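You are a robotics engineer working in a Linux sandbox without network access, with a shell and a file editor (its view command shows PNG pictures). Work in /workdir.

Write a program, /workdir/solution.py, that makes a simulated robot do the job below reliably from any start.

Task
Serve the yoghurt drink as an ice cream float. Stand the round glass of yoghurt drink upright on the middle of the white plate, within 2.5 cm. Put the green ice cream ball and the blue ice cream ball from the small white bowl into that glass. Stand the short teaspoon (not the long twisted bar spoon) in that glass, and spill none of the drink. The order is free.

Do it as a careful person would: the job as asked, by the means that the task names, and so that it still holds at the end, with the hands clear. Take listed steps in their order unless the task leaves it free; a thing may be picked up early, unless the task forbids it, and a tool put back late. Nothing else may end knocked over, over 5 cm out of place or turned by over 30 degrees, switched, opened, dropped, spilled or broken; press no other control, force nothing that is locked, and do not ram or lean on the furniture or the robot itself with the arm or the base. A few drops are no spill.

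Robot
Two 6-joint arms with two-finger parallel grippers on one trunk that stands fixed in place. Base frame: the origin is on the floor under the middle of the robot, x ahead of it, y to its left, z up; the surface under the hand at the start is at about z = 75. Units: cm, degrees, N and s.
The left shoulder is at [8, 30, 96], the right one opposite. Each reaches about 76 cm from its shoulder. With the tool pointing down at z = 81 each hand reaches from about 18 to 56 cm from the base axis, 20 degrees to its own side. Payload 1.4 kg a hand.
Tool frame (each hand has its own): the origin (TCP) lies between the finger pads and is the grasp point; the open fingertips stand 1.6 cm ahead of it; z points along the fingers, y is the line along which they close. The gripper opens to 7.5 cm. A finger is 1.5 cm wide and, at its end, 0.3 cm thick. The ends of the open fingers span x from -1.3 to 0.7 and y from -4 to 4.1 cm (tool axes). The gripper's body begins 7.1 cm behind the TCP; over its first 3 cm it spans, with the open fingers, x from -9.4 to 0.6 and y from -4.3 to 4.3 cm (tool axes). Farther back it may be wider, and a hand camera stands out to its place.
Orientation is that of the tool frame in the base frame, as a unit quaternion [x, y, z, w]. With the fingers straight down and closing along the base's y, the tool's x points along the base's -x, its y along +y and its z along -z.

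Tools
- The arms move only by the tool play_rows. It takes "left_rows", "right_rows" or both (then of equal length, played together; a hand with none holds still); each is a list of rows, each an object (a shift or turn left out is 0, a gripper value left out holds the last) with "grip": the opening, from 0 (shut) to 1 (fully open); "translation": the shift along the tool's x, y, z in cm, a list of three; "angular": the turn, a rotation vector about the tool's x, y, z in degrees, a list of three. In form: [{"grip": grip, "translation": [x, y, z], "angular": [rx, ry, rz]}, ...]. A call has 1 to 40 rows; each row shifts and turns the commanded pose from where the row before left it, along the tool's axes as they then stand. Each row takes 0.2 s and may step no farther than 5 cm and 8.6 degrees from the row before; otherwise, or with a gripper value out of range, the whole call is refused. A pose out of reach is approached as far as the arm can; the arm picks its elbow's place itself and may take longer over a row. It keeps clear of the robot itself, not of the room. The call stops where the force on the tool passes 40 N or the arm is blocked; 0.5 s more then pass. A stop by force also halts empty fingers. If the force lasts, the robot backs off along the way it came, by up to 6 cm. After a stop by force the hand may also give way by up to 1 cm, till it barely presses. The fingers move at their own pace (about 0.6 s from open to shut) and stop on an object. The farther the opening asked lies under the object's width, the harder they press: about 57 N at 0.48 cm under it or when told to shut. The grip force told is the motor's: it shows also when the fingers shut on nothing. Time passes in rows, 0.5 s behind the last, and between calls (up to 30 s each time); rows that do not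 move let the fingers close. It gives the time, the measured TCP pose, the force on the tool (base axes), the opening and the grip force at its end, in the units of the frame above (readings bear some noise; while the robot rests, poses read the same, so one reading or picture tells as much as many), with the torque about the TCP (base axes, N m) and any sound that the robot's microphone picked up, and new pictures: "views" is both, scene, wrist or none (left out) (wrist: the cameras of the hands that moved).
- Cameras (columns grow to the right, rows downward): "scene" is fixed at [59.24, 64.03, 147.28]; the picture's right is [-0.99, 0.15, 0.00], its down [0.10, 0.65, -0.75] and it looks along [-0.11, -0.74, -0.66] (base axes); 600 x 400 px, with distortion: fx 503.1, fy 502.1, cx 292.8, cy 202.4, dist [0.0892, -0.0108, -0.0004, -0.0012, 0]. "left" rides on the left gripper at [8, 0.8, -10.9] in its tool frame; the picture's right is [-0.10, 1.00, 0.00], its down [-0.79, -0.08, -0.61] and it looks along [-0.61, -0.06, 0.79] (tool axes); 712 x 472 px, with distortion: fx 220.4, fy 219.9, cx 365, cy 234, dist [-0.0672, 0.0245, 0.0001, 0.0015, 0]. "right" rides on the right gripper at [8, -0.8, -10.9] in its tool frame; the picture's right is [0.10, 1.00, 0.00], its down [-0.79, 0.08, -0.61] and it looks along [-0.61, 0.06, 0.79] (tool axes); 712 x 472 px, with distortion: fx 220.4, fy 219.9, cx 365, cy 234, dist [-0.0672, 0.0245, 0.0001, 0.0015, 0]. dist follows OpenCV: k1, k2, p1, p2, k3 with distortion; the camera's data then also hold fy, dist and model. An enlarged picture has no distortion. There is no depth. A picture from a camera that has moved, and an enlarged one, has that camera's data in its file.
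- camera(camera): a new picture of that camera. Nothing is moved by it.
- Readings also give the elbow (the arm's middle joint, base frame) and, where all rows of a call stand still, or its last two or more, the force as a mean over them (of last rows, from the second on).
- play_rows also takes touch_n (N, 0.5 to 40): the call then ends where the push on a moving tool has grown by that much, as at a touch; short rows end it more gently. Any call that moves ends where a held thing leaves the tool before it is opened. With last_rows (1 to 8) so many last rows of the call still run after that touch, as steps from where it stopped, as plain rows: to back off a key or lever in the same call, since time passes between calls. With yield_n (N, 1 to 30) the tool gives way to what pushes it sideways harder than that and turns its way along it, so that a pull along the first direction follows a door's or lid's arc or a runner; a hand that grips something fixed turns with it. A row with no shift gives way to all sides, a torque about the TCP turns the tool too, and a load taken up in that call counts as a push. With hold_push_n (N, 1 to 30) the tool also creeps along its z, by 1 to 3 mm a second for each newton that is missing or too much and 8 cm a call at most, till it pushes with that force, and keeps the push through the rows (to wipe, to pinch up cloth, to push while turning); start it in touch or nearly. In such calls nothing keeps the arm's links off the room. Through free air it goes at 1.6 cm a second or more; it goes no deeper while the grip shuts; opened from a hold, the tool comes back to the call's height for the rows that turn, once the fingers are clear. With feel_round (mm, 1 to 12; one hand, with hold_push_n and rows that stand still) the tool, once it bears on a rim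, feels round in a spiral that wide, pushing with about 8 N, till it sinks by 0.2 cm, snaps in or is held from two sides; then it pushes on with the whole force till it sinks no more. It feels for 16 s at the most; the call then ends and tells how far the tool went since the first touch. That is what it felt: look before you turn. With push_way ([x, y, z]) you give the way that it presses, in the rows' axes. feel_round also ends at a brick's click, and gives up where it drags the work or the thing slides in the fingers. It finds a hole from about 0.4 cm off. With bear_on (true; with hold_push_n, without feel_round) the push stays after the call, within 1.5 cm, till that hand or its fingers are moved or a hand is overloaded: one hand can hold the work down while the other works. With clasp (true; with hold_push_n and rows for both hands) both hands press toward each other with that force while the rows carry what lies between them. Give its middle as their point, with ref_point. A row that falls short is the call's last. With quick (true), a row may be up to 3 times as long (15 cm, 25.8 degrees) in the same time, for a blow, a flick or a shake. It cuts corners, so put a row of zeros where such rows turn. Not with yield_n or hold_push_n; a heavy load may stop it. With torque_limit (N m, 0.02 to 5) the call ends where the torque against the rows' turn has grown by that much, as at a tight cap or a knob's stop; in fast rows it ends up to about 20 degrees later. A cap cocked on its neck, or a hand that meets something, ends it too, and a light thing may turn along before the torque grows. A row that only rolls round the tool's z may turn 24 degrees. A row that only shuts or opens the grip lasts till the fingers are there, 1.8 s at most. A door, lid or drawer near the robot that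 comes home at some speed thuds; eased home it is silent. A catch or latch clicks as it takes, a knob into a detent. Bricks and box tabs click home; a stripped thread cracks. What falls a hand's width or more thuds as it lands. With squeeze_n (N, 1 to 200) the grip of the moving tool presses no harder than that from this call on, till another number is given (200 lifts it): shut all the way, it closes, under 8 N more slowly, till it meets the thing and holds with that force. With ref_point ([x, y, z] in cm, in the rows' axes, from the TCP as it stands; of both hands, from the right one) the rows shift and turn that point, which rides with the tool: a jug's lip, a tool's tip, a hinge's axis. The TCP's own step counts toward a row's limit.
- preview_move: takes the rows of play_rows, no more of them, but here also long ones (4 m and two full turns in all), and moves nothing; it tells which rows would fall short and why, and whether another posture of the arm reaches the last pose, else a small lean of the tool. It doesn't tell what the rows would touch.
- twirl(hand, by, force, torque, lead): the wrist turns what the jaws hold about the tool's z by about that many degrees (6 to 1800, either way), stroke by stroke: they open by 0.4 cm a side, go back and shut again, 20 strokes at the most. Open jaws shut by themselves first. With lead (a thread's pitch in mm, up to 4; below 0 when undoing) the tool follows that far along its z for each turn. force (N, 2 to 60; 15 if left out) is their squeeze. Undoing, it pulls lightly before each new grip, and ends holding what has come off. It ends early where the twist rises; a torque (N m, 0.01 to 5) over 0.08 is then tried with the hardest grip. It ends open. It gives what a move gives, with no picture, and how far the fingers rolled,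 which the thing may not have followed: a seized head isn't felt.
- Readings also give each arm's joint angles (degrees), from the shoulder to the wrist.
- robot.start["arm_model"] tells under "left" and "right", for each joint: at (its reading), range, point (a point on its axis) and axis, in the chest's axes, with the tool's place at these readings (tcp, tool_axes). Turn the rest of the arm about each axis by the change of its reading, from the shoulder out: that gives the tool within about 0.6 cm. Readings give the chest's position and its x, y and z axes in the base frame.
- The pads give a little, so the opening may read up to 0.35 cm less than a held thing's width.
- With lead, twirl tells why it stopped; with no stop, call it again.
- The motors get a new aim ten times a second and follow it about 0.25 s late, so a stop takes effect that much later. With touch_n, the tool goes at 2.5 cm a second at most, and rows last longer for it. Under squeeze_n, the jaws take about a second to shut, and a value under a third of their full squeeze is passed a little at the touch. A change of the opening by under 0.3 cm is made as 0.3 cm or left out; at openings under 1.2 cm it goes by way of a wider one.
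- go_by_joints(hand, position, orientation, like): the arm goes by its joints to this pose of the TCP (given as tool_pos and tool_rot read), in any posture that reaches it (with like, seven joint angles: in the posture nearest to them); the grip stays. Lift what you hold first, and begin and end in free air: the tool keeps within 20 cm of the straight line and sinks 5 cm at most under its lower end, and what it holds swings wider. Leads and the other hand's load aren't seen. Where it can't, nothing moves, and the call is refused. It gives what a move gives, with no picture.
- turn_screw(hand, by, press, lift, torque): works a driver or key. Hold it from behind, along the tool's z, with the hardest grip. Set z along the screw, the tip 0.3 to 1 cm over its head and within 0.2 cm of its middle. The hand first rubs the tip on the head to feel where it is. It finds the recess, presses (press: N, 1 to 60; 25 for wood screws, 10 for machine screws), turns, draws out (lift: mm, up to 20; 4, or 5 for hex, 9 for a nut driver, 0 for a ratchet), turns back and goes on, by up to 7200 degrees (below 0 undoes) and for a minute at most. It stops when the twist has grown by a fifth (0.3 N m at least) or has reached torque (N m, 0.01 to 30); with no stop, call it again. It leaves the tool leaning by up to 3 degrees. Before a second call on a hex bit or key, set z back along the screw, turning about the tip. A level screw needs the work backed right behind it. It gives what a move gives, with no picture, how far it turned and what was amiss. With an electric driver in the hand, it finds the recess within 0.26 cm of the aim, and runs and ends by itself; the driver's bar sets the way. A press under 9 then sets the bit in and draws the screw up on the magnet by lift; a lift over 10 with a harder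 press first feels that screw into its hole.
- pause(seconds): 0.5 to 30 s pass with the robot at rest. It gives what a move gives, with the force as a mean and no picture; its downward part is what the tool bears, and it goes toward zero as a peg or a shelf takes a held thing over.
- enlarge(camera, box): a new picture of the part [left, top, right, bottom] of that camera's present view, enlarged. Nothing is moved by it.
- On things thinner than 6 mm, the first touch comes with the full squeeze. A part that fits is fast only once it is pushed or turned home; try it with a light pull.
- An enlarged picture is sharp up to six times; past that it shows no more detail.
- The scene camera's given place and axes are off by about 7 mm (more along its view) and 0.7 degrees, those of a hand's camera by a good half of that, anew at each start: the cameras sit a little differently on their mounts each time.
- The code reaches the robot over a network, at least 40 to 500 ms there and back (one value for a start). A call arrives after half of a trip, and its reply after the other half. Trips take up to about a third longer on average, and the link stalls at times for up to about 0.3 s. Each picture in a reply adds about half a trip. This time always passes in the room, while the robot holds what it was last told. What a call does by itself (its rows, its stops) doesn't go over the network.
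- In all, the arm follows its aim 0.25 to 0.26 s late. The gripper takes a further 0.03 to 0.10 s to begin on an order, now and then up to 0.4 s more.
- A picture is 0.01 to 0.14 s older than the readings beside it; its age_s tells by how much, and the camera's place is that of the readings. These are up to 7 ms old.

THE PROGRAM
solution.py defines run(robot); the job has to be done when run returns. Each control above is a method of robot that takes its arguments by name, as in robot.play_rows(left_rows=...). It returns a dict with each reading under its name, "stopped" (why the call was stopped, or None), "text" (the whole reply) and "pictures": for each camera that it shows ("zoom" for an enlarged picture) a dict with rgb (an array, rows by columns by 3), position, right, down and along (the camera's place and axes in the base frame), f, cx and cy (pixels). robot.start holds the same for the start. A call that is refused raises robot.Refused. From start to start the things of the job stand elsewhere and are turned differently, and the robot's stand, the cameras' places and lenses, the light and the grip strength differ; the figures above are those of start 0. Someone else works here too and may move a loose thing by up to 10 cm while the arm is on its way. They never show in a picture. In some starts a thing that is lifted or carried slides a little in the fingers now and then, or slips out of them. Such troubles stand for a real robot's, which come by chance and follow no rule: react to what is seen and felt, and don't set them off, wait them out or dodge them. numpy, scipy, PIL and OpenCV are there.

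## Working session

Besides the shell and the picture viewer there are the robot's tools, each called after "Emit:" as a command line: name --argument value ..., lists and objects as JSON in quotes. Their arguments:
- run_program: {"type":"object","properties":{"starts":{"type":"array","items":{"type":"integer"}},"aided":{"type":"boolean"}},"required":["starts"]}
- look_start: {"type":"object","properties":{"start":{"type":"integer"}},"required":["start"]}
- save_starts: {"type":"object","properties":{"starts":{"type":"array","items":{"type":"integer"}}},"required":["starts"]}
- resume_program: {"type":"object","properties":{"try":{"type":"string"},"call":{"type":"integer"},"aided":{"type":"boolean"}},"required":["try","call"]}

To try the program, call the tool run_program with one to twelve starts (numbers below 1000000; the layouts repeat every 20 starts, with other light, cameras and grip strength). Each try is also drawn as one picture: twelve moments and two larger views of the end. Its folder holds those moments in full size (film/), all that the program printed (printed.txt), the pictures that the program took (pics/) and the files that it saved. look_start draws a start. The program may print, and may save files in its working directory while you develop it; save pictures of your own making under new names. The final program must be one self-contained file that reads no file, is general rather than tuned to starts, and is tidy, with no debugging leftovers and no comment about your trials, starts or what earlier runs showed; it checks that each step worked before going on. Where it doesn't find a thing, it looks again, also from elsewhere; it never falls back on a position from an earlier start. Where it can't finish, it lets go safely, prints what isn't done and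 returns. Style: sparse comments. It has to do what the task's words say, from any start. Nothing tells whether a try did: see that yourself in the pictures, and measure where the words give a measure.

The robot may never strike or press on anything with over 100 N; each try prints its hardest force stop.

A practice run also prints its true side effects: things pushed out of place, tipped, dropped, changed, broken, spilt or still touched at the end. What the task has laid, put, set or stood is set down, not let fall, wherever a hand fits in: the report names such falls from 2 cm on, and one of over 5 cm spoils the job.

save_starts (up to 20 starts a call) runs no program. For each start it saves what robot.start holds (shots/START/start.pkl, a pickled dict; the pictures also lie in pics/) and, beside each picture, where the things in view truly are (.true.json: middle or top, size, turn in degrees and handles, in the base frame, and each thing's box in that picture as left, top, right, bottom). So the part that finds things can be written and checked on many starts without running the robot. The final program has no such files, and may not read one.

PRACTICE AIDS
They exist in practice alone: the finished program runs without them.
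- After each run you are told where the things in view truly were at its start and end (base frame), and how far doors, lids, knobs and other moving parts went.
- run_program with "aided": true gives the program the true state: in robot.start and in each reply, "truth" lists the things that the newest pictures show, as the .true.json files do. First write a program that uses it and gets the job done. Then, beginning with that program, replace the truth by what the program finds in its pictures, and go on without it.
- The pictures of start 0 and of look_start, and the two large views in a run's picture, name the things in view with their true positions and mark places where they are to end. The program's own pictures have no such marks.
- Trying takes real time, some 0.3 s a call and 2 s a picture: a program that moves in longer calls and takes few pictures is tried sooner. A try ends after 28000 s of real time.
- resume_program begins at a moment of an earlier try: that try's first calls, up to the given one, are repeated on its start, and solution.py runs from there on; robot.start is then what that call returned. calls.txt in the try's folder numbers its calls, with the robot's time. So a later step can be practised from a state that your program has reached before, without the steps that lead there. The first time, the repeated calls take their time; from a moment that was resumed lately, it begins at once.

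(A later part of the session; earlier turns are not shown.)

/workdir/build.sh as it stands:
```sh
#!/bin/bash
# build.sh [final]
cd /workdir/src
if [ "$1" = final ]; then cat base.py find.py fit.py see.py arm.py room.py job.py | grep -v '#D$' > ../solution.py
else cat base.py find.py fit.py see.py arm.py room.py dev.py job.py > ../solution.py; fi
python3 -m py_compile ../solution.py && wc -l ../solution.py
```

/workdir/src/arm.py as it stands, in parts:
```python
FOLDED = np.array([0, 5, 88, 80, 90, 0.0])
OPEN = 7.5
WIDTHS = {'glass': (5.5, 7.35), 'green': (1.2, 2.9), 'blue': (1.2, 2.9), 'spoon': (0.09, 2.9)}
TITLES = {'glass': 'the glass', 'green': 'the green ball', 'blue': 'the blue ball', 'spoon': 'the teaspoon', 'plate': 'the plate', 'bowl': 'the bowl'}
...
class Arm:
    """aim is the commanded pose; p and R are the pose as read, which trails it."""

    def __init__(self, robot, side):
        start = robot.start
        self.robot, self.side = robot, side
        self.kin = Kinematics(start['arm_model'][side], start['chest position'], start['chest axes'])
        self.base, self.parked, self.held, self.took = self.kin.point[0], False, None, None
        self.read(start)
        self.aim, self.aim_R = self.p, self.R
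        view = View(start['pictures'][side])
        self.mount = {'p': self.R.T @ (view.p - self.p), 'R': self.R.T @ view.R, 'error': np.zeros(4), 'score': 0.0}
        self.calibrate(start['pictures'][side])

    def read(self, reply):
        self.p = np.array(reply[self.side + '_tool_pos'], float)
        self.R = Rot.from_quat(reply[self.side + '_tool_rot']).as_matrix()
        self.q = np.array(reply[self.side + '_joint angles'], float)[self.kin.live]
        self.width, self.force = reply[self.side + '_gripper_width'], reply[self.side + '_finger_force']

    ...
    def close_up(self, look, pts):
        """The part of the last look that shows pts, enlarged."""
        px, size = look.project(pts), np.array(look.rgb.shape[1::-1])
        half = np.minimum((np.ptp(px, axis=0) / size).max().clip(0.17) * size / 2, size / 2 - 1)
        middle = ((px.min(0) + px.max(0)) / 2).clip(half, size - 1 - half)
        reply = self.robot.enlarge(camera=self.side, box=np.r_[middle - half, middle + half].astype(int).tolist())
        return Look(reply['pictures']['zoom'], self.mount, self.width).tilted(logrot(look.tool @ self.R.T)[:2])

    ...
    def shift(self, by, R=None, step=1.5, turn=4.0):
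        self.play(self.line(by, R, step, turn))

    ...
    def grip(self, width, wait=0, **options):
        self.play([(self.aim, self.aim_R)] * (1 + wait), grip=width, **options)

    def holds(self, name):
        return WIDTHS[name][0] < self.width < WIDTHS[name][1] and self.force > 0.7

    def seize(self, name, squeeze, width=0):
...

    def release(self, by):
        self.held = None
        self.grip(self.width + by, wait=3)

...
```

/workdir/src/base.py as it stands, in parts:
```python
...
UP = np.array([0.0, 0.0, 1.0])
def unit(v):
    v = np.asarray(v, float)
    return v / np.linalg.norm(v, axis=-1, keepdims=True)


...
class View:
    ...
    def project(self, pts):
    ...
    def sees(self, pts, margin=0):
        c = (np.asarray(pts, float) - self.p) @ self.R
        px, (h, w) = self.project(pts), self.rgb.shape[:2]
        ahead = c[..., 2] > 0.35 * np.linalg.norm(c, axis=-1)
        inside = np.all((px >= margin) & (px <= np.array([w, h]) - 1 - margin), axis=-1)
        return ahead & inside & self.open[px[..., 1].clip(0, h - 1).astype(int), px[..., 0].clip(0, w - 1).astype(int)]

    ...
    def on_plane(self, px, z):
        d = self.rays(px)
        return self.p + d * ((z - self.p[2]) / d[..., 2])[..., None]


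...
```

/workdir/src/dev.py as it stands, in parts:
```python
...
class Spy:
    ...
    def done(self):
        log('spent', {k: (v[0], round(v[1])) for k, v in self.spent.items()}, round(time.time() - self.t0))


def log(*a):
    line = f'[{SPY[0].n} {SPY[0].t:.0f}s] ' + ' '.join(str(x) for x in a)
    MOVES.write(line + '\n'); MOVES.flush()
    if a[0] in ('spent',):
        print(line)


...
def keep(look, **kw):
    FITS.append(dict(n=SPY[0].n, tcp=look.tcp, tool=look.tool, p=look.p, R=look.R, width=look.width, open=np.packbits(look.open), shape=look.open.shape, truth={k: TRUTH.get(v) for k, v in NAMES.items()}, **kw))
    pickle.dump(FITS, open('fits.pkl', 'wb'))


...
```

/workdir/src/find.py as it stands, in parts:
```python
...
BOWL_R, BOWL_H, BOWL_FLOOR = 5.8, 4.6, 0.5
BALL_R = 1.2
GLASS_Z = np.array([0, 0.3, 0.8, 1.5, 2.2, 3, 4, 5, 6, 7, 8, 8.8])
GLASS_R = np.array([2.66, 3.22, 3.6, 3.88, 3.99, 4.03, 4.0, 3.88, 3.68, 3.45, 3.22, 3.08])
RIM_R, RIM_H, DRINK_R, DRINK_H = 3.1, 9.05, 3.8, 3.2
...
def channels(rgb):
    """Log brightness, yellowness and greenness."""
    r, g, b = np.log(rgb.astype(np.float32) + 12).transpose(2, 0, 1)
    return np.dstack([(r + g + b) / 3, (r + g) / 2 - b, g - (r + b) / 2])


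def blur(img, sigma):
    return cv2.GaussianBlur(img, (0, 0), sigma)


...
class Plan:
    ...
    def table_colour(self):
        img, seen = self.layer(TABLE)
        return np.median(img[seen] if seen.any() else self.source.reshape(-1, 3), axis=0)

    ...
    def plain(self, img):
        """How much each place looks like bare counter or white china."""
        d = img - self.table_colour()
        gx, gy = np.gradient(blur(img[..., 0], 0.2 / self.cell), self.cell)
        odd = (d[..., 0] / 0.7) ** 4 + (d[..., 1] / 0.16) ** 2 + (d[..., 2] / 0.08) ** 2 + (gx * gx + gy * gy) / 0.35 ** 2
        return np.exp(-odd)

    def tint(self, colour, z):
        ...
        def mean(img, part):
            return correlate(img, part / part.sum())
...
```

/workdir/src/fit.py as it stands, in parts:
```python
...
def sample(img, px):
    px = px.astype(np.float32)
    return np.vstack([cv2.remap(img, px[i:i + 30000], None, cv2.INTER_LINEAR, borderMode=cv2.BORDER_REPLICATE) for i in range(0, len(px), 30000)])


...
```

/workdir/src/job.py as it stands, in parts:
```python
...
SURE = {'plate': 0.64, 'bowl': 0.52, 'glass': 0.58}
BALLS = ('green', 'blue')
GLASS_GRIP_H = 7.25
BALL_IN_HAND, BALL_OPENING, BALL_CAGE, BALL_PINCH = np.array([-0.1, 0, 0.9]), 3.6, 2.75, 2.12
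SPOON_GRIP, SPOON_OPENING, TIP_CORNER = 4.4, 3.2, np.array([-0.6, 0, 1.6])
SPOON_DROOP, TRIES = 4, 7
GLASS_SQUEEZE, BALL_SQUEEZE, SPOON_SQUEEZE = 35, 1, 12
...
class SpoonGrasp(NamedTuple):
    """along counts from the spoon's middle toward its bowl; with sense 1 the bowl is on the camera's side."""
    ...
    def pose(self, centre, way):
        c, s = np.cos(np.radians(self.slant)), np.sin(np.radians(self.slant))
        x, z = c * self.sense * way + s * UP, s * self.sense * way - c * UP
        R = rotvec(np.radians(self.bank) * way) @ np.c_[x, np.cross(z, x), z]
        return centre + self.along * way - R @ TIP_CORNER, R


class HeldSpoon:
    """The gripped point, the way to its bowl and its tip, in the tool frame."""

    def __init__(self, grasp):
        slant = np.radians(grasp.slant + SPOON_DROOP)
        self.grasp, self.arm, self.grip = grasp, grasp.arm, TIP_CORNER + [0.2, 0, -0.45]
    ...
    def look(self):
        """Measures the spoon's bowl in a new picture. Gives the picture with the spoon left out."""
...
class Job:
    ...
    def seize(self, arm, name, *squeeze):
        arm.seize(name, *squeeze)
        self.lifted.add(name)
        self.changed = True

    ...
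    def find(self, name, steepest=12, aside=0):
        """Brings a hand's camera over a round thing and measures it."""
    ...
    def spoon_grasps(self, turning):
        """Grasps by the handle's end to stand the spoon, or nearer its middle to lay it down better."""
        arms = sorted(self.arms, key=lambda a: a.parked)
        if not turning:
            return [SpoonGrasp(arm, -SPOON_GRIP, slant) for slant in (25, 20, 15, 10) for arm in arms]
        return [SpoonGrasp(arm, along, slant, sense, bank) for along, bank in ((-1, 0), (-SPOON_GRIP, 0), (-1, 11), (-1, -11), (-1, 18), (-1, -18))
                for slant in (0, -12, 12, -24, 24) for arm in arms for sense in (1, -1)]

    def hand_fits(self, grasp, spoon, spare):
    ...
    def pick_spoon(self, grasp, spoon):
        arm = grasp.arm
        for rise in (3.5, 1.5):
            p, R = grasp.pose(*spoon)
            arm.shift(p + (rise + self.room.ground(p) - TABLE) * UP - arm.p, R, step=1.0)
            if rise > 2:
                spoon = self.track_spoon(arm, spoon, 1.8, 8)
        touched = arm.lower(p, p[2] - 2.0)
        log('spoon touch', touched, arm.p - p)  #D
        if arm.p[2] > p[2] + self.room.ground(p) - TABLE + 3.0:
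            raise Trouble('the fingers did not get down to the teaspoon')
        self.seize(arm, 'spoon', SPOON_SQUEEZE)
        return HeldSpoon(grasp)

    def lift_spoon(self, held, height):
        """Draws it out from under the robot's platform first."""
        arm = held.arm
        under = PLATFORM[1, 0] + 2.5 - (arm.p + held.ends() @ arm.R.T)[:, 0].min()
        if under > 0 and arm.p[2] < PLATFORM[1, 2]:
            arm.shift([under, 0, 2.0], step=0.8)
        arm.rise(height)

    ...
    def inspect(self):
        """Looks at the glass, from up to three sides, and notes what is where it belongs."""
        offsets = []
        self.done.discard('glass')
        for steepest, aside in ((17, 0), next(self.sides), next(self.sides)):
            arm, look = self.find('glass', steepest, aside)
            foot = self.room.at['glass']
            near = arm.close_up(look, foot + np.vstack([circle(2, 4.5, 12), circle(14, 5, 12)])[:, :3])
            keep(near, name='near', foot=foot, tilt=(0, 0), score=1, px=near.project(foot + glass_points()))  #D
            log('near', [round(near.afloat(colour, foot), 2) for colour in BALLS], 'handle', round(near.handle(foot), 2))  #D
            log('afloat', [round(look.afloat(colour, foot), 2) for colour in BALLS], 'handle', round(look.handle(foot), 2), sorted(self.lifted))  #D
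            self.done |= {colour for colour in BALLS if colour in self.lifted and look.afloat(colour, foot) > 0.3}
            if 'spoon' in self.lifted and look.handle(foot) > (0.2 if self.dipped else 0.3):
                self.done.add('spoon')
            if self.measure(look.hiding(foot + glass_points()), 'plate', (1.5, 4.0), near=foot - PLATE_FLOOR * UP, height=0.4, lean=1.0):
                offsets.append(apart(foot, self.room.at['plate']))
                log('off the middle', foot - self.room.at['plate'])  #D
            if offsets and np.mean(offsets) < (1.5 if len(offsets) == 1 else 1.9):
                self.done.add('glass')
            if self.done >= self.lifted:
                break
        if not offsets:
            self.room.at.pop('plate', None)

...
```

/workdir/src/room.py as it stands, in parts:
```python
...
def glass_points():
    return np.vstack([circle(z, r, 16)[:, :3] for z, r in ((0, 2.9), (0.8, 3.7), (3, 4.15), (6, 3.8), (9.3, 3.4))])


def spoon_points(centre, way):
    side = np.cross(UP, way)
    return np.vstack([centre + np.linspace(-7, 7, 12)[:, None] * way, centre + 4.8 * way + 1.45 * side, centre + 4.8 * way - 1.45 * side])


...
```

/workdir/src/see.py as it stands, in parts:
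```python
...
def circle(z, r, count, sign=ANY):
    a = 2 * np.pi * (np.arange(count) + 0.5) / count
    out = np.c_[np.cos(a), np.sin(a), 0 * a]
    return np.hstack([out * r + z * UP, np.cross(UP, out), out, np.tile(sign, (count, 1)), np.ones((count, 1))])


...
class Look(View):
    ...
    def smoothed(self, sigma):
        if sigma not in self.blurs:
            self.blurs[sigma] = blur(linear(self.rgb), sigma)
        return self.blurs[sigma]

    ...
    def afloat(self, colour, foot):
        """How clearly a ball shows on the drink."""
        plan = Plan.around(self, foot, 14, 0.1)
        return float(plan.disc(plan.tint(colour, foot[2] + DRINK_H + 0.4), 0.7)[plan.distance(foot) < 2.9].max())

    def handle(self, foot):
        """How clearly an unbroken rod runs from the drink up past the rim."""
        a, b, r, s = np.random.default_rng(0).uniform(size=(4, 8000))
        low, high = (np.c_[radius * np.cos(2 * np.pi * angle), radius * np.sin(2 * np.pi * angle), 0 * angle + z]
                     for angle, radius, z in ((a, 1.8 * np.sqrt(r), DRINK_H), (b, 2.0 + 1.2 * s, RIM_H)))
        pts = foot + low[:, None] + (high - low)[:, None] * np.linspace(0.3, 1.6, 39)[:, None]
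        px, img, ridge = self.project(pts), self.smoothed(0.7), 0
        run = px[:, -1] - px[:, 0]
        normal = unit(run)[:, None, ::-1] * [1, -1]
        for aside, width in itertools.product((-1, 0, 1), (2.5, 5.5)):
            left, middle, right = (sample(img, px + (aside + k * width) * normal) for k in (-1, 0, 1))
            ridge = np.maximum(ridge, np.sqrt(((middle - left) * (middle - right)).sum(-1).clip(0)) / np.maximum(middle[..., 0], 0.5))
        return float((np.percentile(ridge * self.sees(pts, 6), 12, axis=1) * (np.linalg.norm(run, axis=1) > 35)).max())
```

```bash
cd /workdir && for s in 2 12 14; do echo == $s; cut -c1-100 runs/026_start$s/printed.txt; done; grep -n "left the tool" -B14 -A3 runs/026_start2/moves.txt | cut -c1-200 | head -70
```

```text
== 2
left 25 shut t16 0.68/49.8 | s7 t12 0.72/42.0 | s7p t13 0.7/35.3 | s200p t13 0.76/9.1 | up t11 dz-1.
left 25 shut t18 0.75/11.2 | s7 t18 0.72/31.2 | s7p t18 0.7/38.1 | s200p t18 0.76/8.6 | s12p t17 0.7
   trouble the left arm halted: stopped in row 10 (left hand): the held thing left the tool; the com
left 25 shut t4 0.82/6.3 | s7 t5 0.75/21.9 | s7p t5 0.73/33.3 | s200p t6 0.79/8.0 | up t13 dz-1.9 0.
   trouble the teaspoon is not where it was
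== 12
left 15 shut t90 0.27/8.2 | s7 t89 0.23/21.9 | s7p t90 0.23/28.5 | s200p t89 0.3/7.0 | up t88 dz-0.4
left 10 shut t18 0.72/35.2 | s7 t18 0.72/34.5 | s7p t18 0.72/34.1 | s200p t18 0.8/6.6 | s12p t18 0.7
left 15 shut t18 0.72/32.9 | s7 t18 0.72/35.4 | s7p t18 0.72/35.4 | s200p t18 0.8/7.4 | up t17 dz-0.
left 10 shut t18 0.72/31.7 | s7 t18 0.72/33.1 | s7p t18 0.72/33.4 | s200p t18 0.8/6.8 | s12p t18 0.7
   trouble the left arm halted: stopped in row 2 (left hand): the held thing left the tool; the comm
== 14
   trouble the teaspoon is not where it was
left 25 shut t0 0.9/5.6 | s7 t0 0.83/23.7 | s7p t0 0.85/19.5 | s200p t0 0.83/31.6 | s12p t0 0.83/30.
   trouble the teaspoon was not found
   trouble the teaspoon was not found
99-    . 102 l n=2 p=[41.01 13.6  77.32] lag=[ 0.06 -0.1   0.32] [-0.5 -0.   0. ] F=[-0.1, 1.3, 2.0] w=3.23 0.1  
100-    . 103 l n=2 p=[41.05 13.63 76.94] lag=[ 0.02 -0.07  0.34] [-0.5 -0.   0.2] F=[-1.7, 1.2, 2.6] w=3.23 0.1  
101-    . 104 l n=2 p=[41.06 13.66 76.91] lag=[-0.02 -0.03  0.71] [-0.3 -0.2  0.1] F=[-2.7, 1.6, 5.1] w=3.23 0.0  
102-    . 105 l n=2 p=[41.06 13.68 76.89] lag=[-0.02 -0.01  1.09] [ 0.4 -0.6 -0.1] F=[-1.9, 0.2, 5.6] w=3.23 0.0  
103-[105 234s] spoon touch True [-0.08  0.07  0.19]
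104-    . 106 l n=6 p=[41.58 13.29 76.87] lag=[ 0.5  -0.4   1.07] [-0.3 -1.8 -0.2] F=[-0.3, 1.0, 5.0] w=0.75 11.2  
105-    . 108 l n=2 p=[41.54 13.34 76.86] lag=[ 0.46 -0.35  1.06] [-0.1 -1.8 -0.2] F=[-1.4, 0.6, 4.7] w=1.24 0.1  
106-    . 109 l n=4 p=[41.62 13.26 76.87] lag=[ 0.54 -0.43  1.07] [-0.4 -2.1 -0.2] F=[-1.5, -0.1, 3.9] w=0.72 31.2  
107-    . 111 l n=2 p=[41.59 13.31 76.87] lag=[ 0.51 -0.38  1.07] [-0.2 -1.9 -0.1] F=[-1.6, 0.3, 5.2] w=1.22 0.0  
108-    . 112 l n=4 p=[41.68 13.23 76.87] lag=[ 0.6  -0.46  1.07] [-0.3 -1.9 -0.1] F=[-3.5, 1.6, 4.2] w=0.7 38.1  
109-    . 114 l n=2 p=[41.66 13.27 76.88] lag=[ 0.58 -0.42  1.08] [-0.1 -2.  -0.2] F=[-0.9, -1.5, 4.6] w=1.2 0.1  
110-    . 115 l n=4 p=[41.7  13.23 76.88] lag=[ 0.62 -0.46  1.08] [-0.2 -2.  -0.1] F=[-1.7, 0.2, 4.6] w=0.76 8.6  
111-    . 117 l n=2 p=[41.57 13.33 76.85] lag=[ 0.49 -0.36  1.05] [ 0.1 -1.9 -0.1] F=[-1.6, 0.9, 4.1] w=1.26 0.1  
112-    . 118 l n=4 p=[41.67 13.21 76.89] lag=[ 0.59 -0.48  1.09] [-0.3 -2.1 -0.1] F=[-1.2, 0.9, 4.3] w=0.73 24.5  
113:    . 120 l n=11 p=[40.84 13.9  84.48] lag=[-0.24  0.21 -1.43] [ 0.6  0.3 -0.2] F=[0.0, -1.3, -0.8] w=0.68 0.0 stopped in row 10 (left hand): the held thing left the tool; the commanded pose is no
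114-    . 122 l n=4 p=[40.61 14.07 87.44] lag=[-0.23  0.17 -0.56] [ 0.7  0.8 -0. ] F=[-2.1, 2.7, -2.3] w=0.68 0.0  
115-    . 123 l n=25 p=[40.65 17.56 92.93] lag=[-0.25  0.16 -0.57] [ 0.9  0.8 -0.6] F=[-0.2, -0.6, -2.0] w=7.5 0.0  
116-[124 268s] fit spoon [42.35 15.2  75.  ] 30 score 0.72 d=[ 0.85 -1.2   0.4 ] -10 tcp [40.72 17.59 92.92]
```

```bash
cd /workdir && mkdir -p bak/v4 && cp src/*.py bak/v4/ && python3 - <<'E'
import re
def sub(f, a, b):
    s=open(f).read(); assert s.count(a)==1, (f,a,s.count(a)); open(f,'w').write(s.replace(a,b))
F='src/find.py'
sub(F,"BALL_R = 1.2\n","BALLS, BALL_R, BALL_IN_HAND = ('green', 'blue'), 1.2, np.array([-0.1, 0, 0.9])\n")
sub(F,'''def blur(img, sigma):''','''def tinge(colour, d):
    """How far a difference in those channels looks like a ball's colour: 0 to 1."""
    cold, warm = d[..., 2] - d[..., 1] / 2, d[..., 1] + 2 * d[..., 2] / 3
    return (np.minimum(cold / 0.06, warm / 0.2) if colour == 'green' else np.minimum(cold / 0.15, -d[..., 1] / 0.15)).clip(0, 1)


def blur(img, sigma):''')
sub(F,'''        d = img - self.table_colour()
        cold, warm = d[..., 2] - d[..., 1] / 2, d[..., 1] + 2 * d[..., 2] / 3
        tint = np.minimum(cold / 0.06, warm / 0.2) if colour == 'green' else np.minimum(cold / 0.15, -d[..., 1] / 0.15)
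        return tint.clip(0, 1) * seen
''','''        return tinge(colour, img - self.table_colour()) * seen
''')
F='src/see.py'
s=open(F).read(); i=s.index('    def handle(self, foot):')
s=s[:i]+'''    def in_hand(self, colour):
        """Whether a ball shows between the fingertips."""
        img, px = channels(self.rgb), self.project(self.tcp + (BALL_IN_HAND + circle(0, 0.5, 12)[:, :3]) @ self.tool.T)
        return tinge(colour, sample(blur(img, 2), px[None]) - np.median(img[self.open], axis=0)).mean() > 0.25

    def handle(self, foot):
        """How clearly an unbroken rod, other than the glass's rim, runs from the drink up past the rim."""
        a, b, r, s = np.random.default_rng(0).uniform(size=(4, 8000))
        low, high = (np.c_[radius * np.cos(2 * np.pi * angle), radius * np.sin(2 * np.pi * angle), 0 * angle + z]
                     for angle, radius, z in ((a, 1.8 * np.sqrt(r), DRINK_H), (b, 2.2 + s, RIM_H)))
        pts = foot + low[:, None] + (high - low)[:, None] * np.linspace(0.3, 1.55, 39)[:, None]
        scale = self.K[0, 0] / np.linalg.norm(foot + 7 * UP - self.p)
        px, img, ridge = self.project(pts), self.smoothed(max(0.7, 0.05 * scale)), 0
        run = px[:, -1] - px[:, 0]
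        normal = scale * unit(run)[:, None, ::-1] * [1, -1]
        for aside, width in itertools.product((-0.06, 0, 0.06), (0.16, 0.36)):
            left, middle, right = (sample(img, px + (aside + k * width) * normal) for k in (-1, 0, 1))
            ridge = np.maximum(ridge, np.sqrt(((middle - left) * (middle - right)).sum(-1).clip(0)) / np.maximum(middle[..., 0], 0.5))
        on_rim = np.abs(np.linalg.norm((self.on_plane(px, foot[2] + RIM_H) - foot)[..., :2], axis=-1) - RIM_R) < 0.4
        faintest = np.sort(np.where(on_rim, 1, ridge * self.sees(pts, 6)), axis=1)[:, 3]
        return float((faintest * (on_rim.mean(1) < 0.25) * (np.linalg.norm(run, axis=1) > 2.5 * scale)).max())
'''
open(F,'w').write(s)
F='src/arm.py'
sub(F,"OPEN = 7.5\n","OPEN, PAD_STIFFNESS = 7.5, 330\n")
sub(F,'''        view = View(start['pictures'][side])
        self.mount = {'p': self.R.T @ (view.p - self.p), 'R': self.R.T @ view.R, 'error': np.zeros(4), 'score': 0.0}
''','''        self.lens = View(start['pictures'][side])
        self.lens.p, self.lens.R = self.R.T @ (self.lens.p - self.p), self.R.T @ self.lens.R
        self.mount = {'p': self.lens.p, 'R': self.lens.R, 'error': np.zeros(4), 'score': 0.0}
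''')
sub(F,'''"""aim is the commanded pose; p and R are the pose as read, which trails it."""''','''"""aim is the commanded pose; p and R are the pose as read, which trails it. lens is the camera in the tool frame."""''')
sub(F,'''        return WIDTHS[name][0] < self.width < WIDTHS[name][1] and self.force > 0.7
''','''        """A ball is held so lightly that the fingers may not feel it; then the camera tells."""
        return WIDTHS[name][0] < self.width < WIDTHS[name][1] and (self.force > 0.7 or name in BALLS and self.look().in_hand(name))
''')
sub(F,'''    def release(self, by):''','''    def ease(self, force):
        """Grips anew, by position, till the fingers press with about this force: a squeeze limit is loose on thin things."""
        for _ in range(4):
            if not 0.7 * force < self.force < 1.4 * force:
                name, width = self.held, self.width + self.force / PAD_STIFFNESS
                self.held = None
                self.grip(width + 0.45, wait=1, squeeze_n=200)
                self.seize(name, 200, max(width - 0.06 - force / 87, 0))

    def release(self, by):''')
F='src/job.py'
sub(F,"BALLS = ('green', 'blue')\n","")
sub(F,"BALL_IN_HAND, BALL_OPENING, BALL_CAGE, BALL_PINCH = np.array([-0.1, 0, 0.9]), 3.6, 2.75, 2.12","BALL_OPENING, BALL_CAGE, BALL_PINCH = 3.6, 2.75, 2.12")
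sub(F,"= 4.4, 3.2, np.array","= 3.9, 3.2, np.array")
sub(F,'''        return centre + self.along * way - R @ TIP_CORNER, R
''','''        return centre + self.along * way - R @ TIP_CORNER, R

    def sights(self):
        """The heights above the grasp from which the camera shows the whole spoon."""
        spoon = np.zeros(3), np.array([1.0, 0, 0])
        p, R = self.pose(*spoon)
        return [rise for rise in (3.5, 5, 6.5, 8) if self.arm.lens.sees((spoon_points(*spoon) - p - rise * UP) @ R, 45).all()]
''')
sub(F,'''        if not turning:
            return [SpoonGrasp(arm, -SPOON_GRIP, slant) for slant in (25, 20, 15, 10) for arm in arms]
        return [SpoonGrasp(arm, along, slant, sense, bank) for along, bank in ((-1, 0), (-SPOON_GRIP, 0), (-1, 11), (-1, -11), (-1, 18), (-1, -18))
                for slant in (0, -12, 12, -24, 24) for arm in arms for sense in (1, -1)]
''','''        grasps = [SpoonGrasp(arm, -SPOON_GRIP, slant) for slant in (25, 20, 15, 10) for arm in arms]
        if turning:
            holds = ((-1, 0), (-SPOON_GRIP, 0), (-1, 11), (-1, -11), (-1, 18), (-1, -18))
            grasps = [SpoonGrasp(arm, along, slant, sense, bank) for along, bank in holds
                      for slant in (0, -12, 12, -24, 24) for arm in arms for sense in (1, -1)]
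        return [grasp for grasp in grasps if grasp.sights()]
''')
sub(F,"for rise in (3.5, 1.5):","for rise in (grasp.sights()[0], 1.5):")
sub(F,'''        self.seize(arm, 'spoon', SPOON_SQUEEZE)
''','''        self.seize(arm, 'spoon', SPOON_SQUEEZE)
        arm.ease(SPOON_SQUEEZE)
''')
sub(F,'''            arm.shift([under, 0, 2.0], step=0.8)
''','''            arm.took = arm.took[0] + [under, 0, 0], arm.took[1]
            arm.shift([under, 0, 2.0], step=0.8)
''')
sub(F,'''            near = arm.close_up(look, foot + np.vstack([circle(2, 4.5, 12), circle(14, 5, 12)])[:, :3])
            keep(near, name='near', foot=foot, tilt=(0, 0), score=1, px=near.project(foot + glass_points()))  #D
            log('near', [round(near.afloat(colour, foot), 2) for colour in BALLS], 'handle', round(near.handle(foot), 2))  #D
            log('afloat', [round(look.afloat(colour, foot), 2) for colour in BALLS], 'handle', round(look.handle(foot), 2), sorted(self.lifted))  #D
            self.done |= {colour for colour in BALLS if colour in self.lifted and look.afloat(colour, foot) > 0.3}
            if 'spoon' in self.lifted and look.handle(foot) > (0.2 if self.dipped else 0.3):
                self.done.add('spoon')
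''','''            log('afloat', [round(look.afloat(colour, foot), 2) for colour in BALLS], sorted(self.lifted))  #D
            self.done |= {colour for colour in BALLS if colour in self.lifted and look.afloat(colour, foot) > 0.3}
            if 'spoon' in self.lifted - self.done:
                near = arm.close_up(look, foot + np.vstack([circle(2, 4.5, 12), circle(14, 5, 12)])[:, :3])
                keep(near, name='near', foot=foot, tilt=(0, 0), score=1, px=near.project(foot + glass_points()))  #D
                log('handle', round(near.handle(foot), 2), self.dipped)  #D
                if near.handle(foot) > (0.06 if self.dipped else 0.15):
                    self.done.add('spoon')
''')
E
./build.sh; cat /tmp/t8.py
```

```text
1648 ../solution.py
import sys; sys.path.insert(0,'/workdir/tools')
import util
from util import *
import time
mods('base','find','fit','see','arm','room','job')
MSG=[]
util.log=lambda *a: MSG.append(' '.join(str(x) for x in a))
class Fake: pass
for s in range(int(sys.argv[1]),20,2):
    st=pickle.load(open(f'/workdir/shots/{s}/start.pkl','rb')); T={}
    for k in (s,s+20,s+40):
        for n,t in truth(k).items(): T.setdefault(n,t)
    r=Fake(); r.start=st; J=Job(r); t0=time.time(); MSG.clear()
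    J.arms[1].parked=True
    at=J.room.at
    for n,m in (('plate','side plate'),('bowl','small bowl')): at[n]=np.r_[T[m]['centre'][:2],75.]
    at['glass']=at['plate']+0.6*UP
    for c in ('green','blue'): at[c]=np.array(T[c+' ice cream ball']['centre'],float)
    t1=time.time()
    for c in ('green','blue'):
        J.ball_grasp(c); del at[c]
    t2=time.time()
    t=T['teaspoon']; c=np.r_[t['centre'][:2],75.]; w=rotvec(np.radians(t['yaw'])*UP)[:,0]
    g=np.arange(-26,26,0.25); m=np.array(T['mug']['centre'][:2])
    d=np.hypot(g[:,None]+c[0]-m[0],g[None]+c[1]-m[1])-5.0
    for k,v in T.items():
        if 'opened yog' in k: d=np.minimum(d,np.hypot(g[:,None]+c[0]-v['centre'][0],g[None]+c[1]-v['centre'][1])-3.5)
    J.room.clutter=(c[:2]-26,0.25,d.clip(0))
    J.arms[0].parked=np.linalg.norm(c-J.arms[0].base)-12>np.linalg.norm(c-J.arms[1].base)+0; J.arms[1].parked=not J.arms[0].parked
    J.travel=lambda *a,**k: None; J.track_spoon=lambda arm,sp,*a: sp
    try:
        grasp,sp,place=J.hover_over_spoon((c,w))
        if place: 
            MSG[-1]=MSG[-1][:MSG[-1].index('True')]+f'TURN {heading(w):.0f}->{heading(place[1]):.0f} by {place[0]-c}'
            J.hover_over_spoon(place)
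    except Trouble as e: MSG.append(str(e))
    print(s,f't {t2-t1:.1f} {time.time()-t2:.1f}','::',' ; '.join(m.replace('ball grasp','').replace('spoon plan','SP') for m in MSG),flush=True)
```

```bash
cd /workdir && (python3 /tmp/t8.py 0 > /tmp/t8_0.txt 2>&1 & python3 /tmp/t8.py 1 > /tmp/t8_1.txt 2>&1; wait); cat /tmp/t8_0.txt /tmp/t8_1.txt | sed -e 's/z \[[^]]*\] x \[[^]]*\]//g' | sort -n | cut -c1-220
cat > /tmp/rod3.py <<'E'
import sys; sys.argv=['x']
exec(open('/tmp/rod.py').read().split("if __name__")[0])
for nr in (False,True):
    R=[(pos,round(L.handle(foot),2)) for run,n,pos,near,L,foot in Ls if near==nr]
    print(nr, sorted(v for p,v in R if p), sorted(v for p,v in R if not p)[-6:])
E
python3 /tmp/rod3.py
```

```text
0 t 1.3 5.0 ::  right 0.19  tilt -0.04 ;  right 0.37  tilt 0.0 ; SP left (-1, -12, -1, 0) TURN 24->84 by [-8.  8.  0.] ; SP left (-3.9, 25, 1, 0) False True
1 t 1.3 1.0 ::  right 0.15  tilt 0.02 ;  right 0.32  tilt -0.0 ; SP left (-1, 0, -1, 0) TURN -74->-14 by [0. 0. 0.] ; SP right (-3.9, 25, 1, 0) False True
2 t 1.3 2.6 ::  right 0.19  tilt -0.04 ;  right 0.37  tilt 0.0 ; SP left (-1, 0, 1, 0) TURN 167->67 by [0. 0. 0.] ; SP left (-3.9, 25, 1, 0) False True
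3 t 1.3 1.1 ::  right 0.18  tilt -0.02 ;  right 0.3  tilt -0.0 ; SP left (-1, -12, 1, 0) TURN -167->133 by [0. 0. 0.] ; SP left (-3.9, 20, 1, 0) False True
4 t 1.2 0.2 ::  right 0.19  tilt -0.04 ;  right 0.37  tilt -0.0 ; SP left (-3.9, 25, 1, 0) False True
5 t 1.3 0.2 ::  right 0.19  tilt -0.04 ;  right 0.37  tilt 0.0 ; SP left (-3.9, 25, 1, 0) False True
6 t 1.2 0.1 ::  right 0.17  tilt 0.0 ;  right 0.41  tilt 0.0 ; SP left (-3.9, 25, 1, 0) False True
7 t 1.3 2.1 ::  right 0.18  tilt -0.02 ;  right 0.3  tilt 0.0 ; SP left (-1, 0, -1, 0) TURN -61->39 by [0. 0. 0.] ; SP left (-3.9, 25, 1, 0) False True
8 t 1.2 0.2 ::  right 0.23  tilt 0.0 ;  right 0.25  tilt -0.04 ; SP left (-3.9, 25, 1, 0) False True
9 t 18.2 0.2 ::  left -0.83  tilt 0.0 ;  right -0.73  tilt 0.0 ; SP left (-3.9, 25, 1, 0) False True
10 t 1.2 1.0 ::  right 0.17  tilt -0.0 ;  right 0.41  tilt 0.0 ; SP left (-1, 0, 1, 0) TURN 165->85 by [0. 0. 0.] ; SP left (-3.9, 25, 1, 0) False True
11 t 1.3 0.9 ::  right 0.15  tilt 0.02 ;  right 0.32  tilt 0.0 ; SP right (-1, 0, 1, -11) TURN -85->-125 by [4. 4. 0.] ; SP left (-3.9, 25, 1, 0) False True
12 t 1.2 0.1 ::  right 0.17  tilt 0.0 ;  right 0.41  tilt 0.0 ; SP left (-3.9, 20, 1, 0) False True
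13 t 1.2 0.9 ::  right 0.17  tilt 0.0 ;  right 0.41  tilt 0.0 ; SP left (-1, 0, 1, 0) TURN 165->125 by [0. 0. 0.] ; SP left (-3.9, 25, 1, 0) False True
14 t 1.2 0.1 ::  right 0.15  tilt 0.02 ;  right 0.32  tilt 0.0 ; SP left (-3.9, 15, 1, 0) False True
15 t 1.3 1.1 ::  right 0.17  tilt 0.0 ;  right 0.41  tilt 0.0 ; SP left (-1, 0, -1, 0) TURN 9->89 by [0. 0. 0.] ; SP left (-3.9, 25, 1, 0) False True
16 t 1.2 0.8 ::  right 0.27  tilt -0.0 ;  right 0.3  tilt 0.0 ; SP left (-1, 0, -1, 0) TURN 58->98 by [0. 0. 0.] ; SP left (-3.9, 25, 1, 0) False True
17 t 1.3 0.1 ::  right 0.17  tilt 0.0 ;  right 0.41  tilt 0.0 ; SP left (-3.9, 25, 1, 0) False True
18 t 1.2 3.9 ::  right 0.19  tilt -0.04 ;  right 0.37  tilt 0.0 ; SP left (-1, 0, 1, 0) TURN -156->64 by [0. 0. 0.] ; SP left (-3.9, 25, 1, 0) False True
19 t 1.2 3.0 ::  right 0.19  tilt -0.04 ;  right 0.37  tilt -0.0 ; SP left (-1, -12, 1, 0) TURN -173->-113 by [-4.  0.  0.] ; SP left (-3.9, 25, 1, 0) False True
False [0.0, 0.0, 0.03, 0.05, 0.06, 0.06, 0.08, 0.09, 0.1, 0.1, 0.11, 0.11, 0.12, 0.14, 0.14, 0.14, 0.17, 0.17, 0.18, 0.19, 0.22, 0.23, 0.24, 0.24, 0.24, 0.25, 0.26, 0.27, 0.27, 0.27, 0.3, 0.3, 0.32, 0.33, 0.42, 0.45, 0.52, 0.82, 0.83] [0.01, 0.01, 0.01, 0.01, 0.01, 0.04]
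True [0.25, 0.31, 0.43, 0.5] [0.01, 0.01, 0.01, 0.01, 0.02, 0.04]
```

Emit:
run_program --starts '[22,29,34,32,20,21]' --aided true

```text
start 22: the program ran to its end; ended at 336 s after 175 calls; force stops 0; side effects: none; picture: runs/027_start22/film.png
truly, at the start (base frame, cm): round glass middle [70.2, -5.9, 79.6], turned -90.0 degrees; side plate middle [26.8, -4.8, 76.0], turned -89.0 degrees; green ice cream ball middle [33.0, -26.0, 76.7], turned -90.0 degrees; blue ice cream ball middle [35.0, -22.0, 76.7], turned -90.0 degrees; teaspoon middle [42.2, 17.7, 75.7], turned 167.0 degrees; glass top [70.2, -5.9, 75.4], turned -90.0 degrees; small bowl middle [34.0, -24.0, 77.3], turned -90.0 degrees; mug middle [42.0, 34.5, 79.7], turned 110.0 degrees; tall glass middle [44.0, 45.0, 82.5], turned -90.0 degrees; paper straw middle [42.3, 53.1, 85.8], turned -84.0 degrees; paper straw middle [43.5, 53.5, 85.8], turned -50.0 degrees; paper straw middle [44.3, 54.1, 85.8], turned -37.0 degrees; paper straw middle [44.7, 54.8, 85.8], turned -26.0 degrees; paper straw middle [39.5, 58.0, 85.8], turned 145.0 degrees; paper straw middle [45.0, 55.7, 85.8], turned -14.0 degrees; paper straw middle [40.2, 58.6, 85.8], turned 134.0 degrees
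truly, at the end (base frame, cm): round glass middle [26.6, -4.4, 80.2], turned -34.0 degrees; side plate middle [26.8, -4.8, 76.0], turned -89.0 degrees; green ice cream ball middle [27.6, -5.0, 78.6], turned 60.0 degrees; teaspoon middle [27.4, -5.1, 82.0], turned 103.0 degrees; bar spoon middle [38.0, -50.0, 75.4], turned -90.0 degrees; mug middle [42.0, 34.5, 79.7], turned 110.0 degrees; small bowl middle [34.0, -24.0, 77.3], turned -90.0 degrees; window handle middle [9.6, -79.9, 128.7], turned to 0.0 degrees (shut 0.0, open 90.0)
truly, parts that move: syrup pump slides from 0 (shut) to 13 (open) mm: -0 at the start, -0 to -0 on the way, -0 at the end; cold key of the frother slides from 0 (shut) to 2 (open) mm: -0 at the start, -0 to -0 on the way, -0 at the end; window handle turns from 0 (shut) to 90 (open) degrees: 0 at the start, 0 to 0 on the way, 0 at the end
the teaspoon is not there yet: the left arm halted: stopped in row 15 (left hand): the held thing left the tool; the commanded pose is now the measured one
[175 336s] spent {'play_rows': (129, 1396), 'camera': (42, 132), 'pause': (3, 25), 'enlarge': (1, 6)} 1612

start 29: the program ran to its end; ended at 504 s after 261 calls; force stops 0; side effects: ball green broken; picture: runs/027_start29/film.png
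truly, at the start (base frame, cm): round glass middle [71.5, 34.9, 79.6], turned -45.0 degrees; side plate middle [46.5, 14.2, 76.0], turned -161.0 degrees; green ice cream ball middle [59.4, -5.7, 76.7], turned -45.0 degrees; blue ice cream ball middle [58.0, -1.4, 76.7], turned -45.0 degrees; teaspoon middle [24.7, 15.3, 75.7], turned -130.0 degrees; glass top [71.5, 34.9, 75.4], turned -45.0 degrees; mug middle [23.0, 43.5, 79.7], turned 155.0 degrees; opened yoghurt bottle middle [40.0, 47.0, 79.9], turned 125.0 degrees; small bowl middle [58.7, -3.5, 77.3], turned -45.0 degrees; tall glass middle [17.0, 52.3, 82.5], turned -45.0 degrees; paper straw middle [10.0, 56.8, 85.8], turned -39.0 degrees; paper straw middle [10.6, 58.0, 85.8], turned -5.0 degrees; paper straw middle [10.7, 58.9, 85.8], turned 8.0 degrees; paper straw middle [4.6, 58.3, 85.8], turned -170.0 degrees; foil lid of the white yoghurt bottle middle [65.0, 45.2, 84.6]; paper straw middle [9.0, 61.5, 85.8], turned 60.0 degrees
truly, at the end (base frame, cm): round glass middle [46.4, 14.4, 80.2], turned -71.0 degrees; side plate middle [46.5, 14.2, 76.0], turned -160.0 degrees; green ice cream ball middle [59.5, -3.1, 76.5], turned 116.0 degrees; blue ice cream ball middle [48.7, 14.6, 78.5], turned -62.0 degrees; teaspoon middle [47.2, 14.3, 82.0], turned 161.0 degrees; paper straw middle [10.6, 58.0, 85.8], turned -5.0 degrees; paper straw middle [10.0, 56.8, 85.8], turned -39.0 degrees; paper straw middle [10.7, 58.9, 85.8], turned 8.0 degrees; tall glass middle [17.0, 52.3, 82.5], turned -45.0 degrees; paper straw middle [9.0, 61.5, 85.8], turned 60.0 degrees; mug middle [23.0, 43.5, 79.7], turned 155.0 degrees; milk carton middle [20.2, 69.6, 86.6], turned -33.0 degrees; paper straw middle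 [7.7, 61.8, 85.8], turned 93.0 degrees; paper straw middle [4.6, 58.3, 85.8], turned -170.0 degrees; paper straw middle [4.6, 59.2, 85.8], turned 179.0 degrees; pint glass middle [7.7, 58.7, 82.5], turned -45.0 degrees
truly, parts that move: syrup pump slides from 0 (shut) to 13 (open) mm: -0 at the start, -0 to -0 on the way, -0 at the end
trying again: the green ball was missed
trying again: the blue ball was missed
trying again: the fingers did not get round the green ball
trying again: the blue ball was missed
trying again: the fingers did not get round the green ball
trying again: the fingers did not get round the green ball
trying again: the green ball was missed
trying again: the green ball was missed
trying again: the green ball was missed
not done: the green ball is not seen in the glass
[261 504s] spent {'play_rows': (195, 2059), 'camera': (63, 119), 'pause': (2, 13), 'enlarge': (1, 4)} 2326

start 34: the program ran to its end; ended at 268 s after 162 calls; force stops 0; side effects: none; picture: runs/027_start34/film.png
truly, at the start (base frame, cm): round glass middle [70.2, -10.9, 79.6], turned -90.0 degrees; side plate middle [27.4, -4.3, 76.0], turned 16.0 degrees; green ice cream ball middle [33.0, -31.0, 76.7], turned -90.0 degrees; blue ice cream ball middle [35.0, -27.0, 76.7], turned -90.0 degrees; teaspoon middle [24.2, 15.3, 75.7], turned -152.0 degrees; glass top [70.2, -10.9, 75.4], turned -90.0 degrees; mug middle [42.0, 29.5, 79.7], turned 110.0 degrees; small bowl middle [34.0, -29.0, 77.3], turned -90.0 degrees; paper straw middle [42.3, 48.1, 85.8], turned -84.0 degrees; tall glass middle [44.0, 40.0, 82.5], turned -90.0 degrees; paper straw middle [43.5, 48.5, 85.8], turned -50.0 degrees; paper straw middle [44.3, 49.1, 85.8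], turned -37.0 degrees; paper straw middle [44.7, 49.8, 85.8], turned -26.0 degrees; paper straw middle [39.5, 53.0, 85.8], turned 145.0 degrees; paper straw middle [45.0, 50.7, 85.8], turned -14.0 degrees; paper straw middle [40.2, 53.6, 85.8], turned 134.0 degrees
truly, at the end (base frame, cm): round glass middle [27.8, -4.5, 80.2], turned -36.0 degrees; side plate middle [27.4, -4.3, 76.0], turned 16.0 degrees; green ice cream ball middle [27.5, -6.6, 78.6], turned -116.0 degrees; teaspoon middle [28.1, -5.3, 82.0], turned 110.0 degrees; paper straw middle [39.5, 53.0, 85.8], turned 145.0 degrees; paper straw middle [40.2, 53.6, 85.8], turned 134.0 degrees; paper straw middle [42.3, 48.1, 85.8], turned -84.0 degrees; paper straw middle [43.5, 48.5, 85.8], turned -50.0 degrees; paper straw middle [44.2, 53.2, 85.8], turned 48.0 degrees; paper straw middle [44.3, 49.1, 85.8], turned -37.0 degrees; paper straw middle [44.7, 49.8, 85.8], turned -26.0 degrees; paper straw middle [44.8, 52.1, 85.8], turned 15.0 degrees; paper straw middle [45.0, 50.7, 85.8], turned -14.0 degrees; pint glass middle [42.0, 51.1, 82.5], turned -90.0 degrees; bar spoon middle [38.0, -55.0, 75.4], turned -90.0 degrees; tall glass middle [44.0, 40.0, 82.5], turned -90.0 degrees
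truly, parts that move: kitchen scale tare button slides from 0 (shut) to 2 (open) mm: -0 at the start, -0 to -0 on the way, -0 at the end; window handle turns from 0 (shut) to 90 (open) degrees: 0 at the start, 0 to 0 on the way, 0 at the end
[162 268s] spent {'play_rows': (117, 1159), 'camera': (43, 103), 'pause': (1, 5), 'enlarge': (1, 9)} 1317

start 32: the program ran to its end; ended at 287 s after 177 calls; force stops 0; side effects: none; picture: runs/027_start32/film.png
truly, at the start (base frame, cm): round glass middle [70.2, 4.1, 79.6], turned -90.0 degrees; side plate middle [26.4, 7.6, 76.0], turned -98.0 degrees; green ice cream ball middle [33.0, -16.0, 76.7], turned -90.0 degrees; blue ice cream ball middle [35.0, -12.0, 76.7], turned -90.0 degrees; teaspoon middle [33.2, 24.2, 75.7], turned -142.0 degrees; glass top [70.2, 4.1, 75.4], turned -90.0 degrees; small bowl middle [34.0, -14.0, 77.3], turned -90.0 degrees; mug middle [42.0, 44.5, 79.7], turned 110.0 degrees; opened yoghurt bottle middle [56.5, 35.0, 79.9], turned 80.0 degrees; bar spoon middle [38.0, -40.0, 75.4], turned -90.0 degrees
truly, at the end (base frame, cm): round glass middle [26.4, 6.8, 80.2], turned -159.0 degrees; side plate middle [26.4, 7.6, 76.0], turned -98.0 degrees; green ice cream ball middle [25.6, 5.1, 78.6], turned -93.0 degrees; blue ice cream ball middle [24.0, 7.2, 78.6], turned 0.0 degrees; teaspoon middle [26.4, 6.0, 82.0], turned 97.0 degrees; mug middle [42.0, 44.5, 79.7], turned 110.0 degrees; bar spoon middle [38.0, -40.0, 75.4], turned -90.0 degrees; window handle middle [9.6, -69.9, 128.7], turned to 0.0 degrees (shut 0.0, open 90.0); opened yoghurt bottle middle [56.5, 35.0, 79.9], turned 80.0 degrees
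truly, parts that move: window handle turns from 0 (shut) to 90 (open) degrees: 0 at the start, 0 to 0 on the way, 0 at the end; syrup pump slides from 0 (shut) to 13 (open) mm: -0 at the start, -0 to -0 on the way, -0 at the end; cold key of the frother slides from 0 (shut) to 2 (open) mm: -0 at the start, -0 to -0 on the way, -0 at the end
trying again: the fingers did not get round the blue ball
[177 287s] spent {'play_rows': (132, 1309), 'camera': (42, 96), 'pause': (2, 8), 'enlarge': (1, 6)} 1468

start 20: the program ran to its end; ended at 308 s after 190 calls; force stops 0; side effects: none; picture: runs/027_start20/film.png
truly, at the start (base frame, cm): round glass middle [70.2, -5.9, 79.6], turned -90.0 degrees; side plate middle [34.6, 2.8, 76.0], turned 99.0 degrees; green ice cream ball middle [33.0, -26.0, 76.7], turned -90.0 degrees; blue ice cream ball middle [35.0, -22.0, 76.7], turned -90.0 degrees; teaspoon middle [36.2, 20.2, 75.7], turned 24.0 degrees; glass top [70.2, -5.9, 75.4], turned -90.0 degrees; mug middle [42.0, 34.5, 79.7], turned 110.0 degrees; tall glass middle [44.0, 45.0, 82.5], turned -90.0 degrees; small bowl middle [34.0, -24.0, 77.3], turned -90.0 degrees; paper straw middle [42.2, 53.1, 85.8], turned -84.0 degrees; paper straw middle [43.5, 53.5, 85.8], turned -50.0 degrees; paper straw middle [44.2, 54.1, 85.8], turned -37.0 degrees; paper straw middle [44.7, 54.9, 85.8], turned -26.0 degrees; paper straw middle [39.5, 58.0, 85.8], turned 145.0 degrees; paper straw middle [45.0, 55.7, 85.8], turned -14.0 degrees; paper straw middle [40.2, 58.6, 85.8], turned 134.0 degrees
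truly, at the end (base frame, cm): round glass middle [34.5, 3.0, 80.2], turned -63.0 degrees; side plate middle [34.6, 2.8, 76.0], turned 99.0 degrees; green ice cream ball middle [35.5, 0.7, 78.6], turned -114.0 degrees; teaspoon middle [35.1, 2.4, 82.0], turned 134.0 degrees; paper straw middle [39.5, 58.0, 85.8], turned 145.0 degrees; paper straw middle [40.2, 58.6, 85.8], turned 134.0 degrees; paper straw middle [42.2, 53.1, 85.8], turned -84.0 degrees; paper straw middle [43.5, 53.5, 85.8], turned -50.0 degrees; paper straw middle [44.2, 54.1, 85.8], turned -37.0 degrees; paper straw middle [44.7, 54.9, 85.8], turned -26.0 degrees; paper straw middle [45.0, 55.7, 85.8], turned -14.0 degrees; pint glass middle [41.9, 56.1, 82.5], turned -90.0 degrees; tall glass middle [44.0, 45.0, 82.5], turned -90.0 degrees; bar spoon middle [38.0, -50.0, 75.4], turned -90.0 degrees; mug middle [42.0, 34.5, 79.7], turned 110.0 degrees; lid middle [58.5, 55.0, 98.1], turned -78.0 degrees
truly, parts that move: syrup pump slides from 0 (shut) to 13 (open) mm: -0 at the start, -0 to -0 on the way, -0 at the end; window handle turns from 0 (shut) to 90 (open) degrees: 0 at the start, 0 to 0 on the way, 0 at the end
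[190 308s] spent {'play_rows': (145, 1326), 'camera': (44, 93), 'enlarge': (1, 5)} 1473

start 21: the program ran to its end; ended at 507 s after 286 calls; force stops 0; side effects: none; picture: runs/027_start21/film.png
truly, at the start (base frame, cm): round glass middle [70.2, -10.9, 79.6], turned -90.0 degrees; side plate middle [39.3, -7.4, 76.0], turned 88.0 degrees; green ice cream ball middle [33.0, -31.0, 76.7], turned -90.0 degrees; blue ice cream ball middle [35.0, -27.0, 76.7], turned -90.0 degrees; teaspoon middle [40.9, 9.7, 75.7], turned -74.0 degrees; glass top [70.2, -10.9, 75.4], turned -90.0 degrees; small bowl middle [34.0, -29.0, 77.3], turned -90.0 degrees; mug middle [42.0, 29.5, 79.7], turned 110.0 degrees; paper straw middle [42.3, 48.1, 85.8], turned -84.0 degrees; tall glass middle [44.0, 40.0, 82.5], turned -90.0 degrees; paper straw middle [43.5, 48.5, 85.8], turned -50.0 degrees; paper straw middle [44.3, 49.1, 85.8], turned -37.0 degrees; paper straw middle [44.7, 49.8, 85.8], turned -26.0 degrees; paper straw middle [39.5, 53.0, 85.8], turned 145.0 degrees; paper straw middle [45.0, 50.7, 85.8], turned -14.0 degrees; paper straw middle [40.2, 53.6, 85.8], turned 134.0 degrees
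truly, at the end (base frame, cm): round glass middle [39.2, -7.3, 80.2], turned -72.0 degrees; side plate middle [39.3, -7.4, 76.0], turned 88.0 degrees; green ice cream ball middle [41.6, -6.7, 78.6], turned 94.0 degrees; blue ice cream ball middle [41.0, -9.0, 78.6], turned 131.0 degrees; teaspoon middle [39.7, -8.0, 82.0], turned 130.0 degrees; paper straw middle [39.5, 53.0, 85.8], turned 145.0 degrees; paper straw middle [40.2, 53.6, 85.8], turned 134.0 degrees; paper straw middle [42.3, 48.1, 85.8], turned -84.0 degrees; paper straw middle [43.5, 48.5, 85.8], turned -50.0 degrees; paper straw middle [44.3, 49.1, 85.8], turned -37.0 degrees; paper straw middle [44.7, 49.8, 85.8], turned -26.0 degrees; paper straw middle [44.8, 52.1, 85.8], turned 15.0 degrees; paper straw middle [45.0, 50.7, 85.8], turned -14.0 degrees; pint glass middle [42.0, 51.1, 82.5], turned -90.0 degrees; bar spoon middle [38.0, -55.0, 75.4], turned -90.0 degrees; tall glass middle [44.0, 40.0, 82.5], turned -90.0 degrees
truly, parts that move: kitchen scale tare button slides from 0 (shut) to 2 (open) mm: -0 at the start, -0 to -0 on the way, -0 at the end; syrup pump slides from 0 (shut) to 13 (open) mm: -0 at the start, -0 to -0 on the way, -0 at the end; window handle turns from 0 (shut) to 90 (open) degrees: 0 at the start, 0 to 0 on the way, 0 at the end
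trying again: the teaspoon is not where it was
the teaspoon is not there yet: the left arm halted: stopped in row 8 (left hand): the held thing left the tool; the commanded pose is now the measured one
the teaspoon is not there yet: the left arm halted: stopped in row 8 (left hand): the held thing left the tool; the commanded pose is now the measured one
[286 507s] spent {'play_rows': (209, 2118), 'camera': (67, 153), 'pause': (3, 35), 'enlarge': (7, 42)} 2429
```

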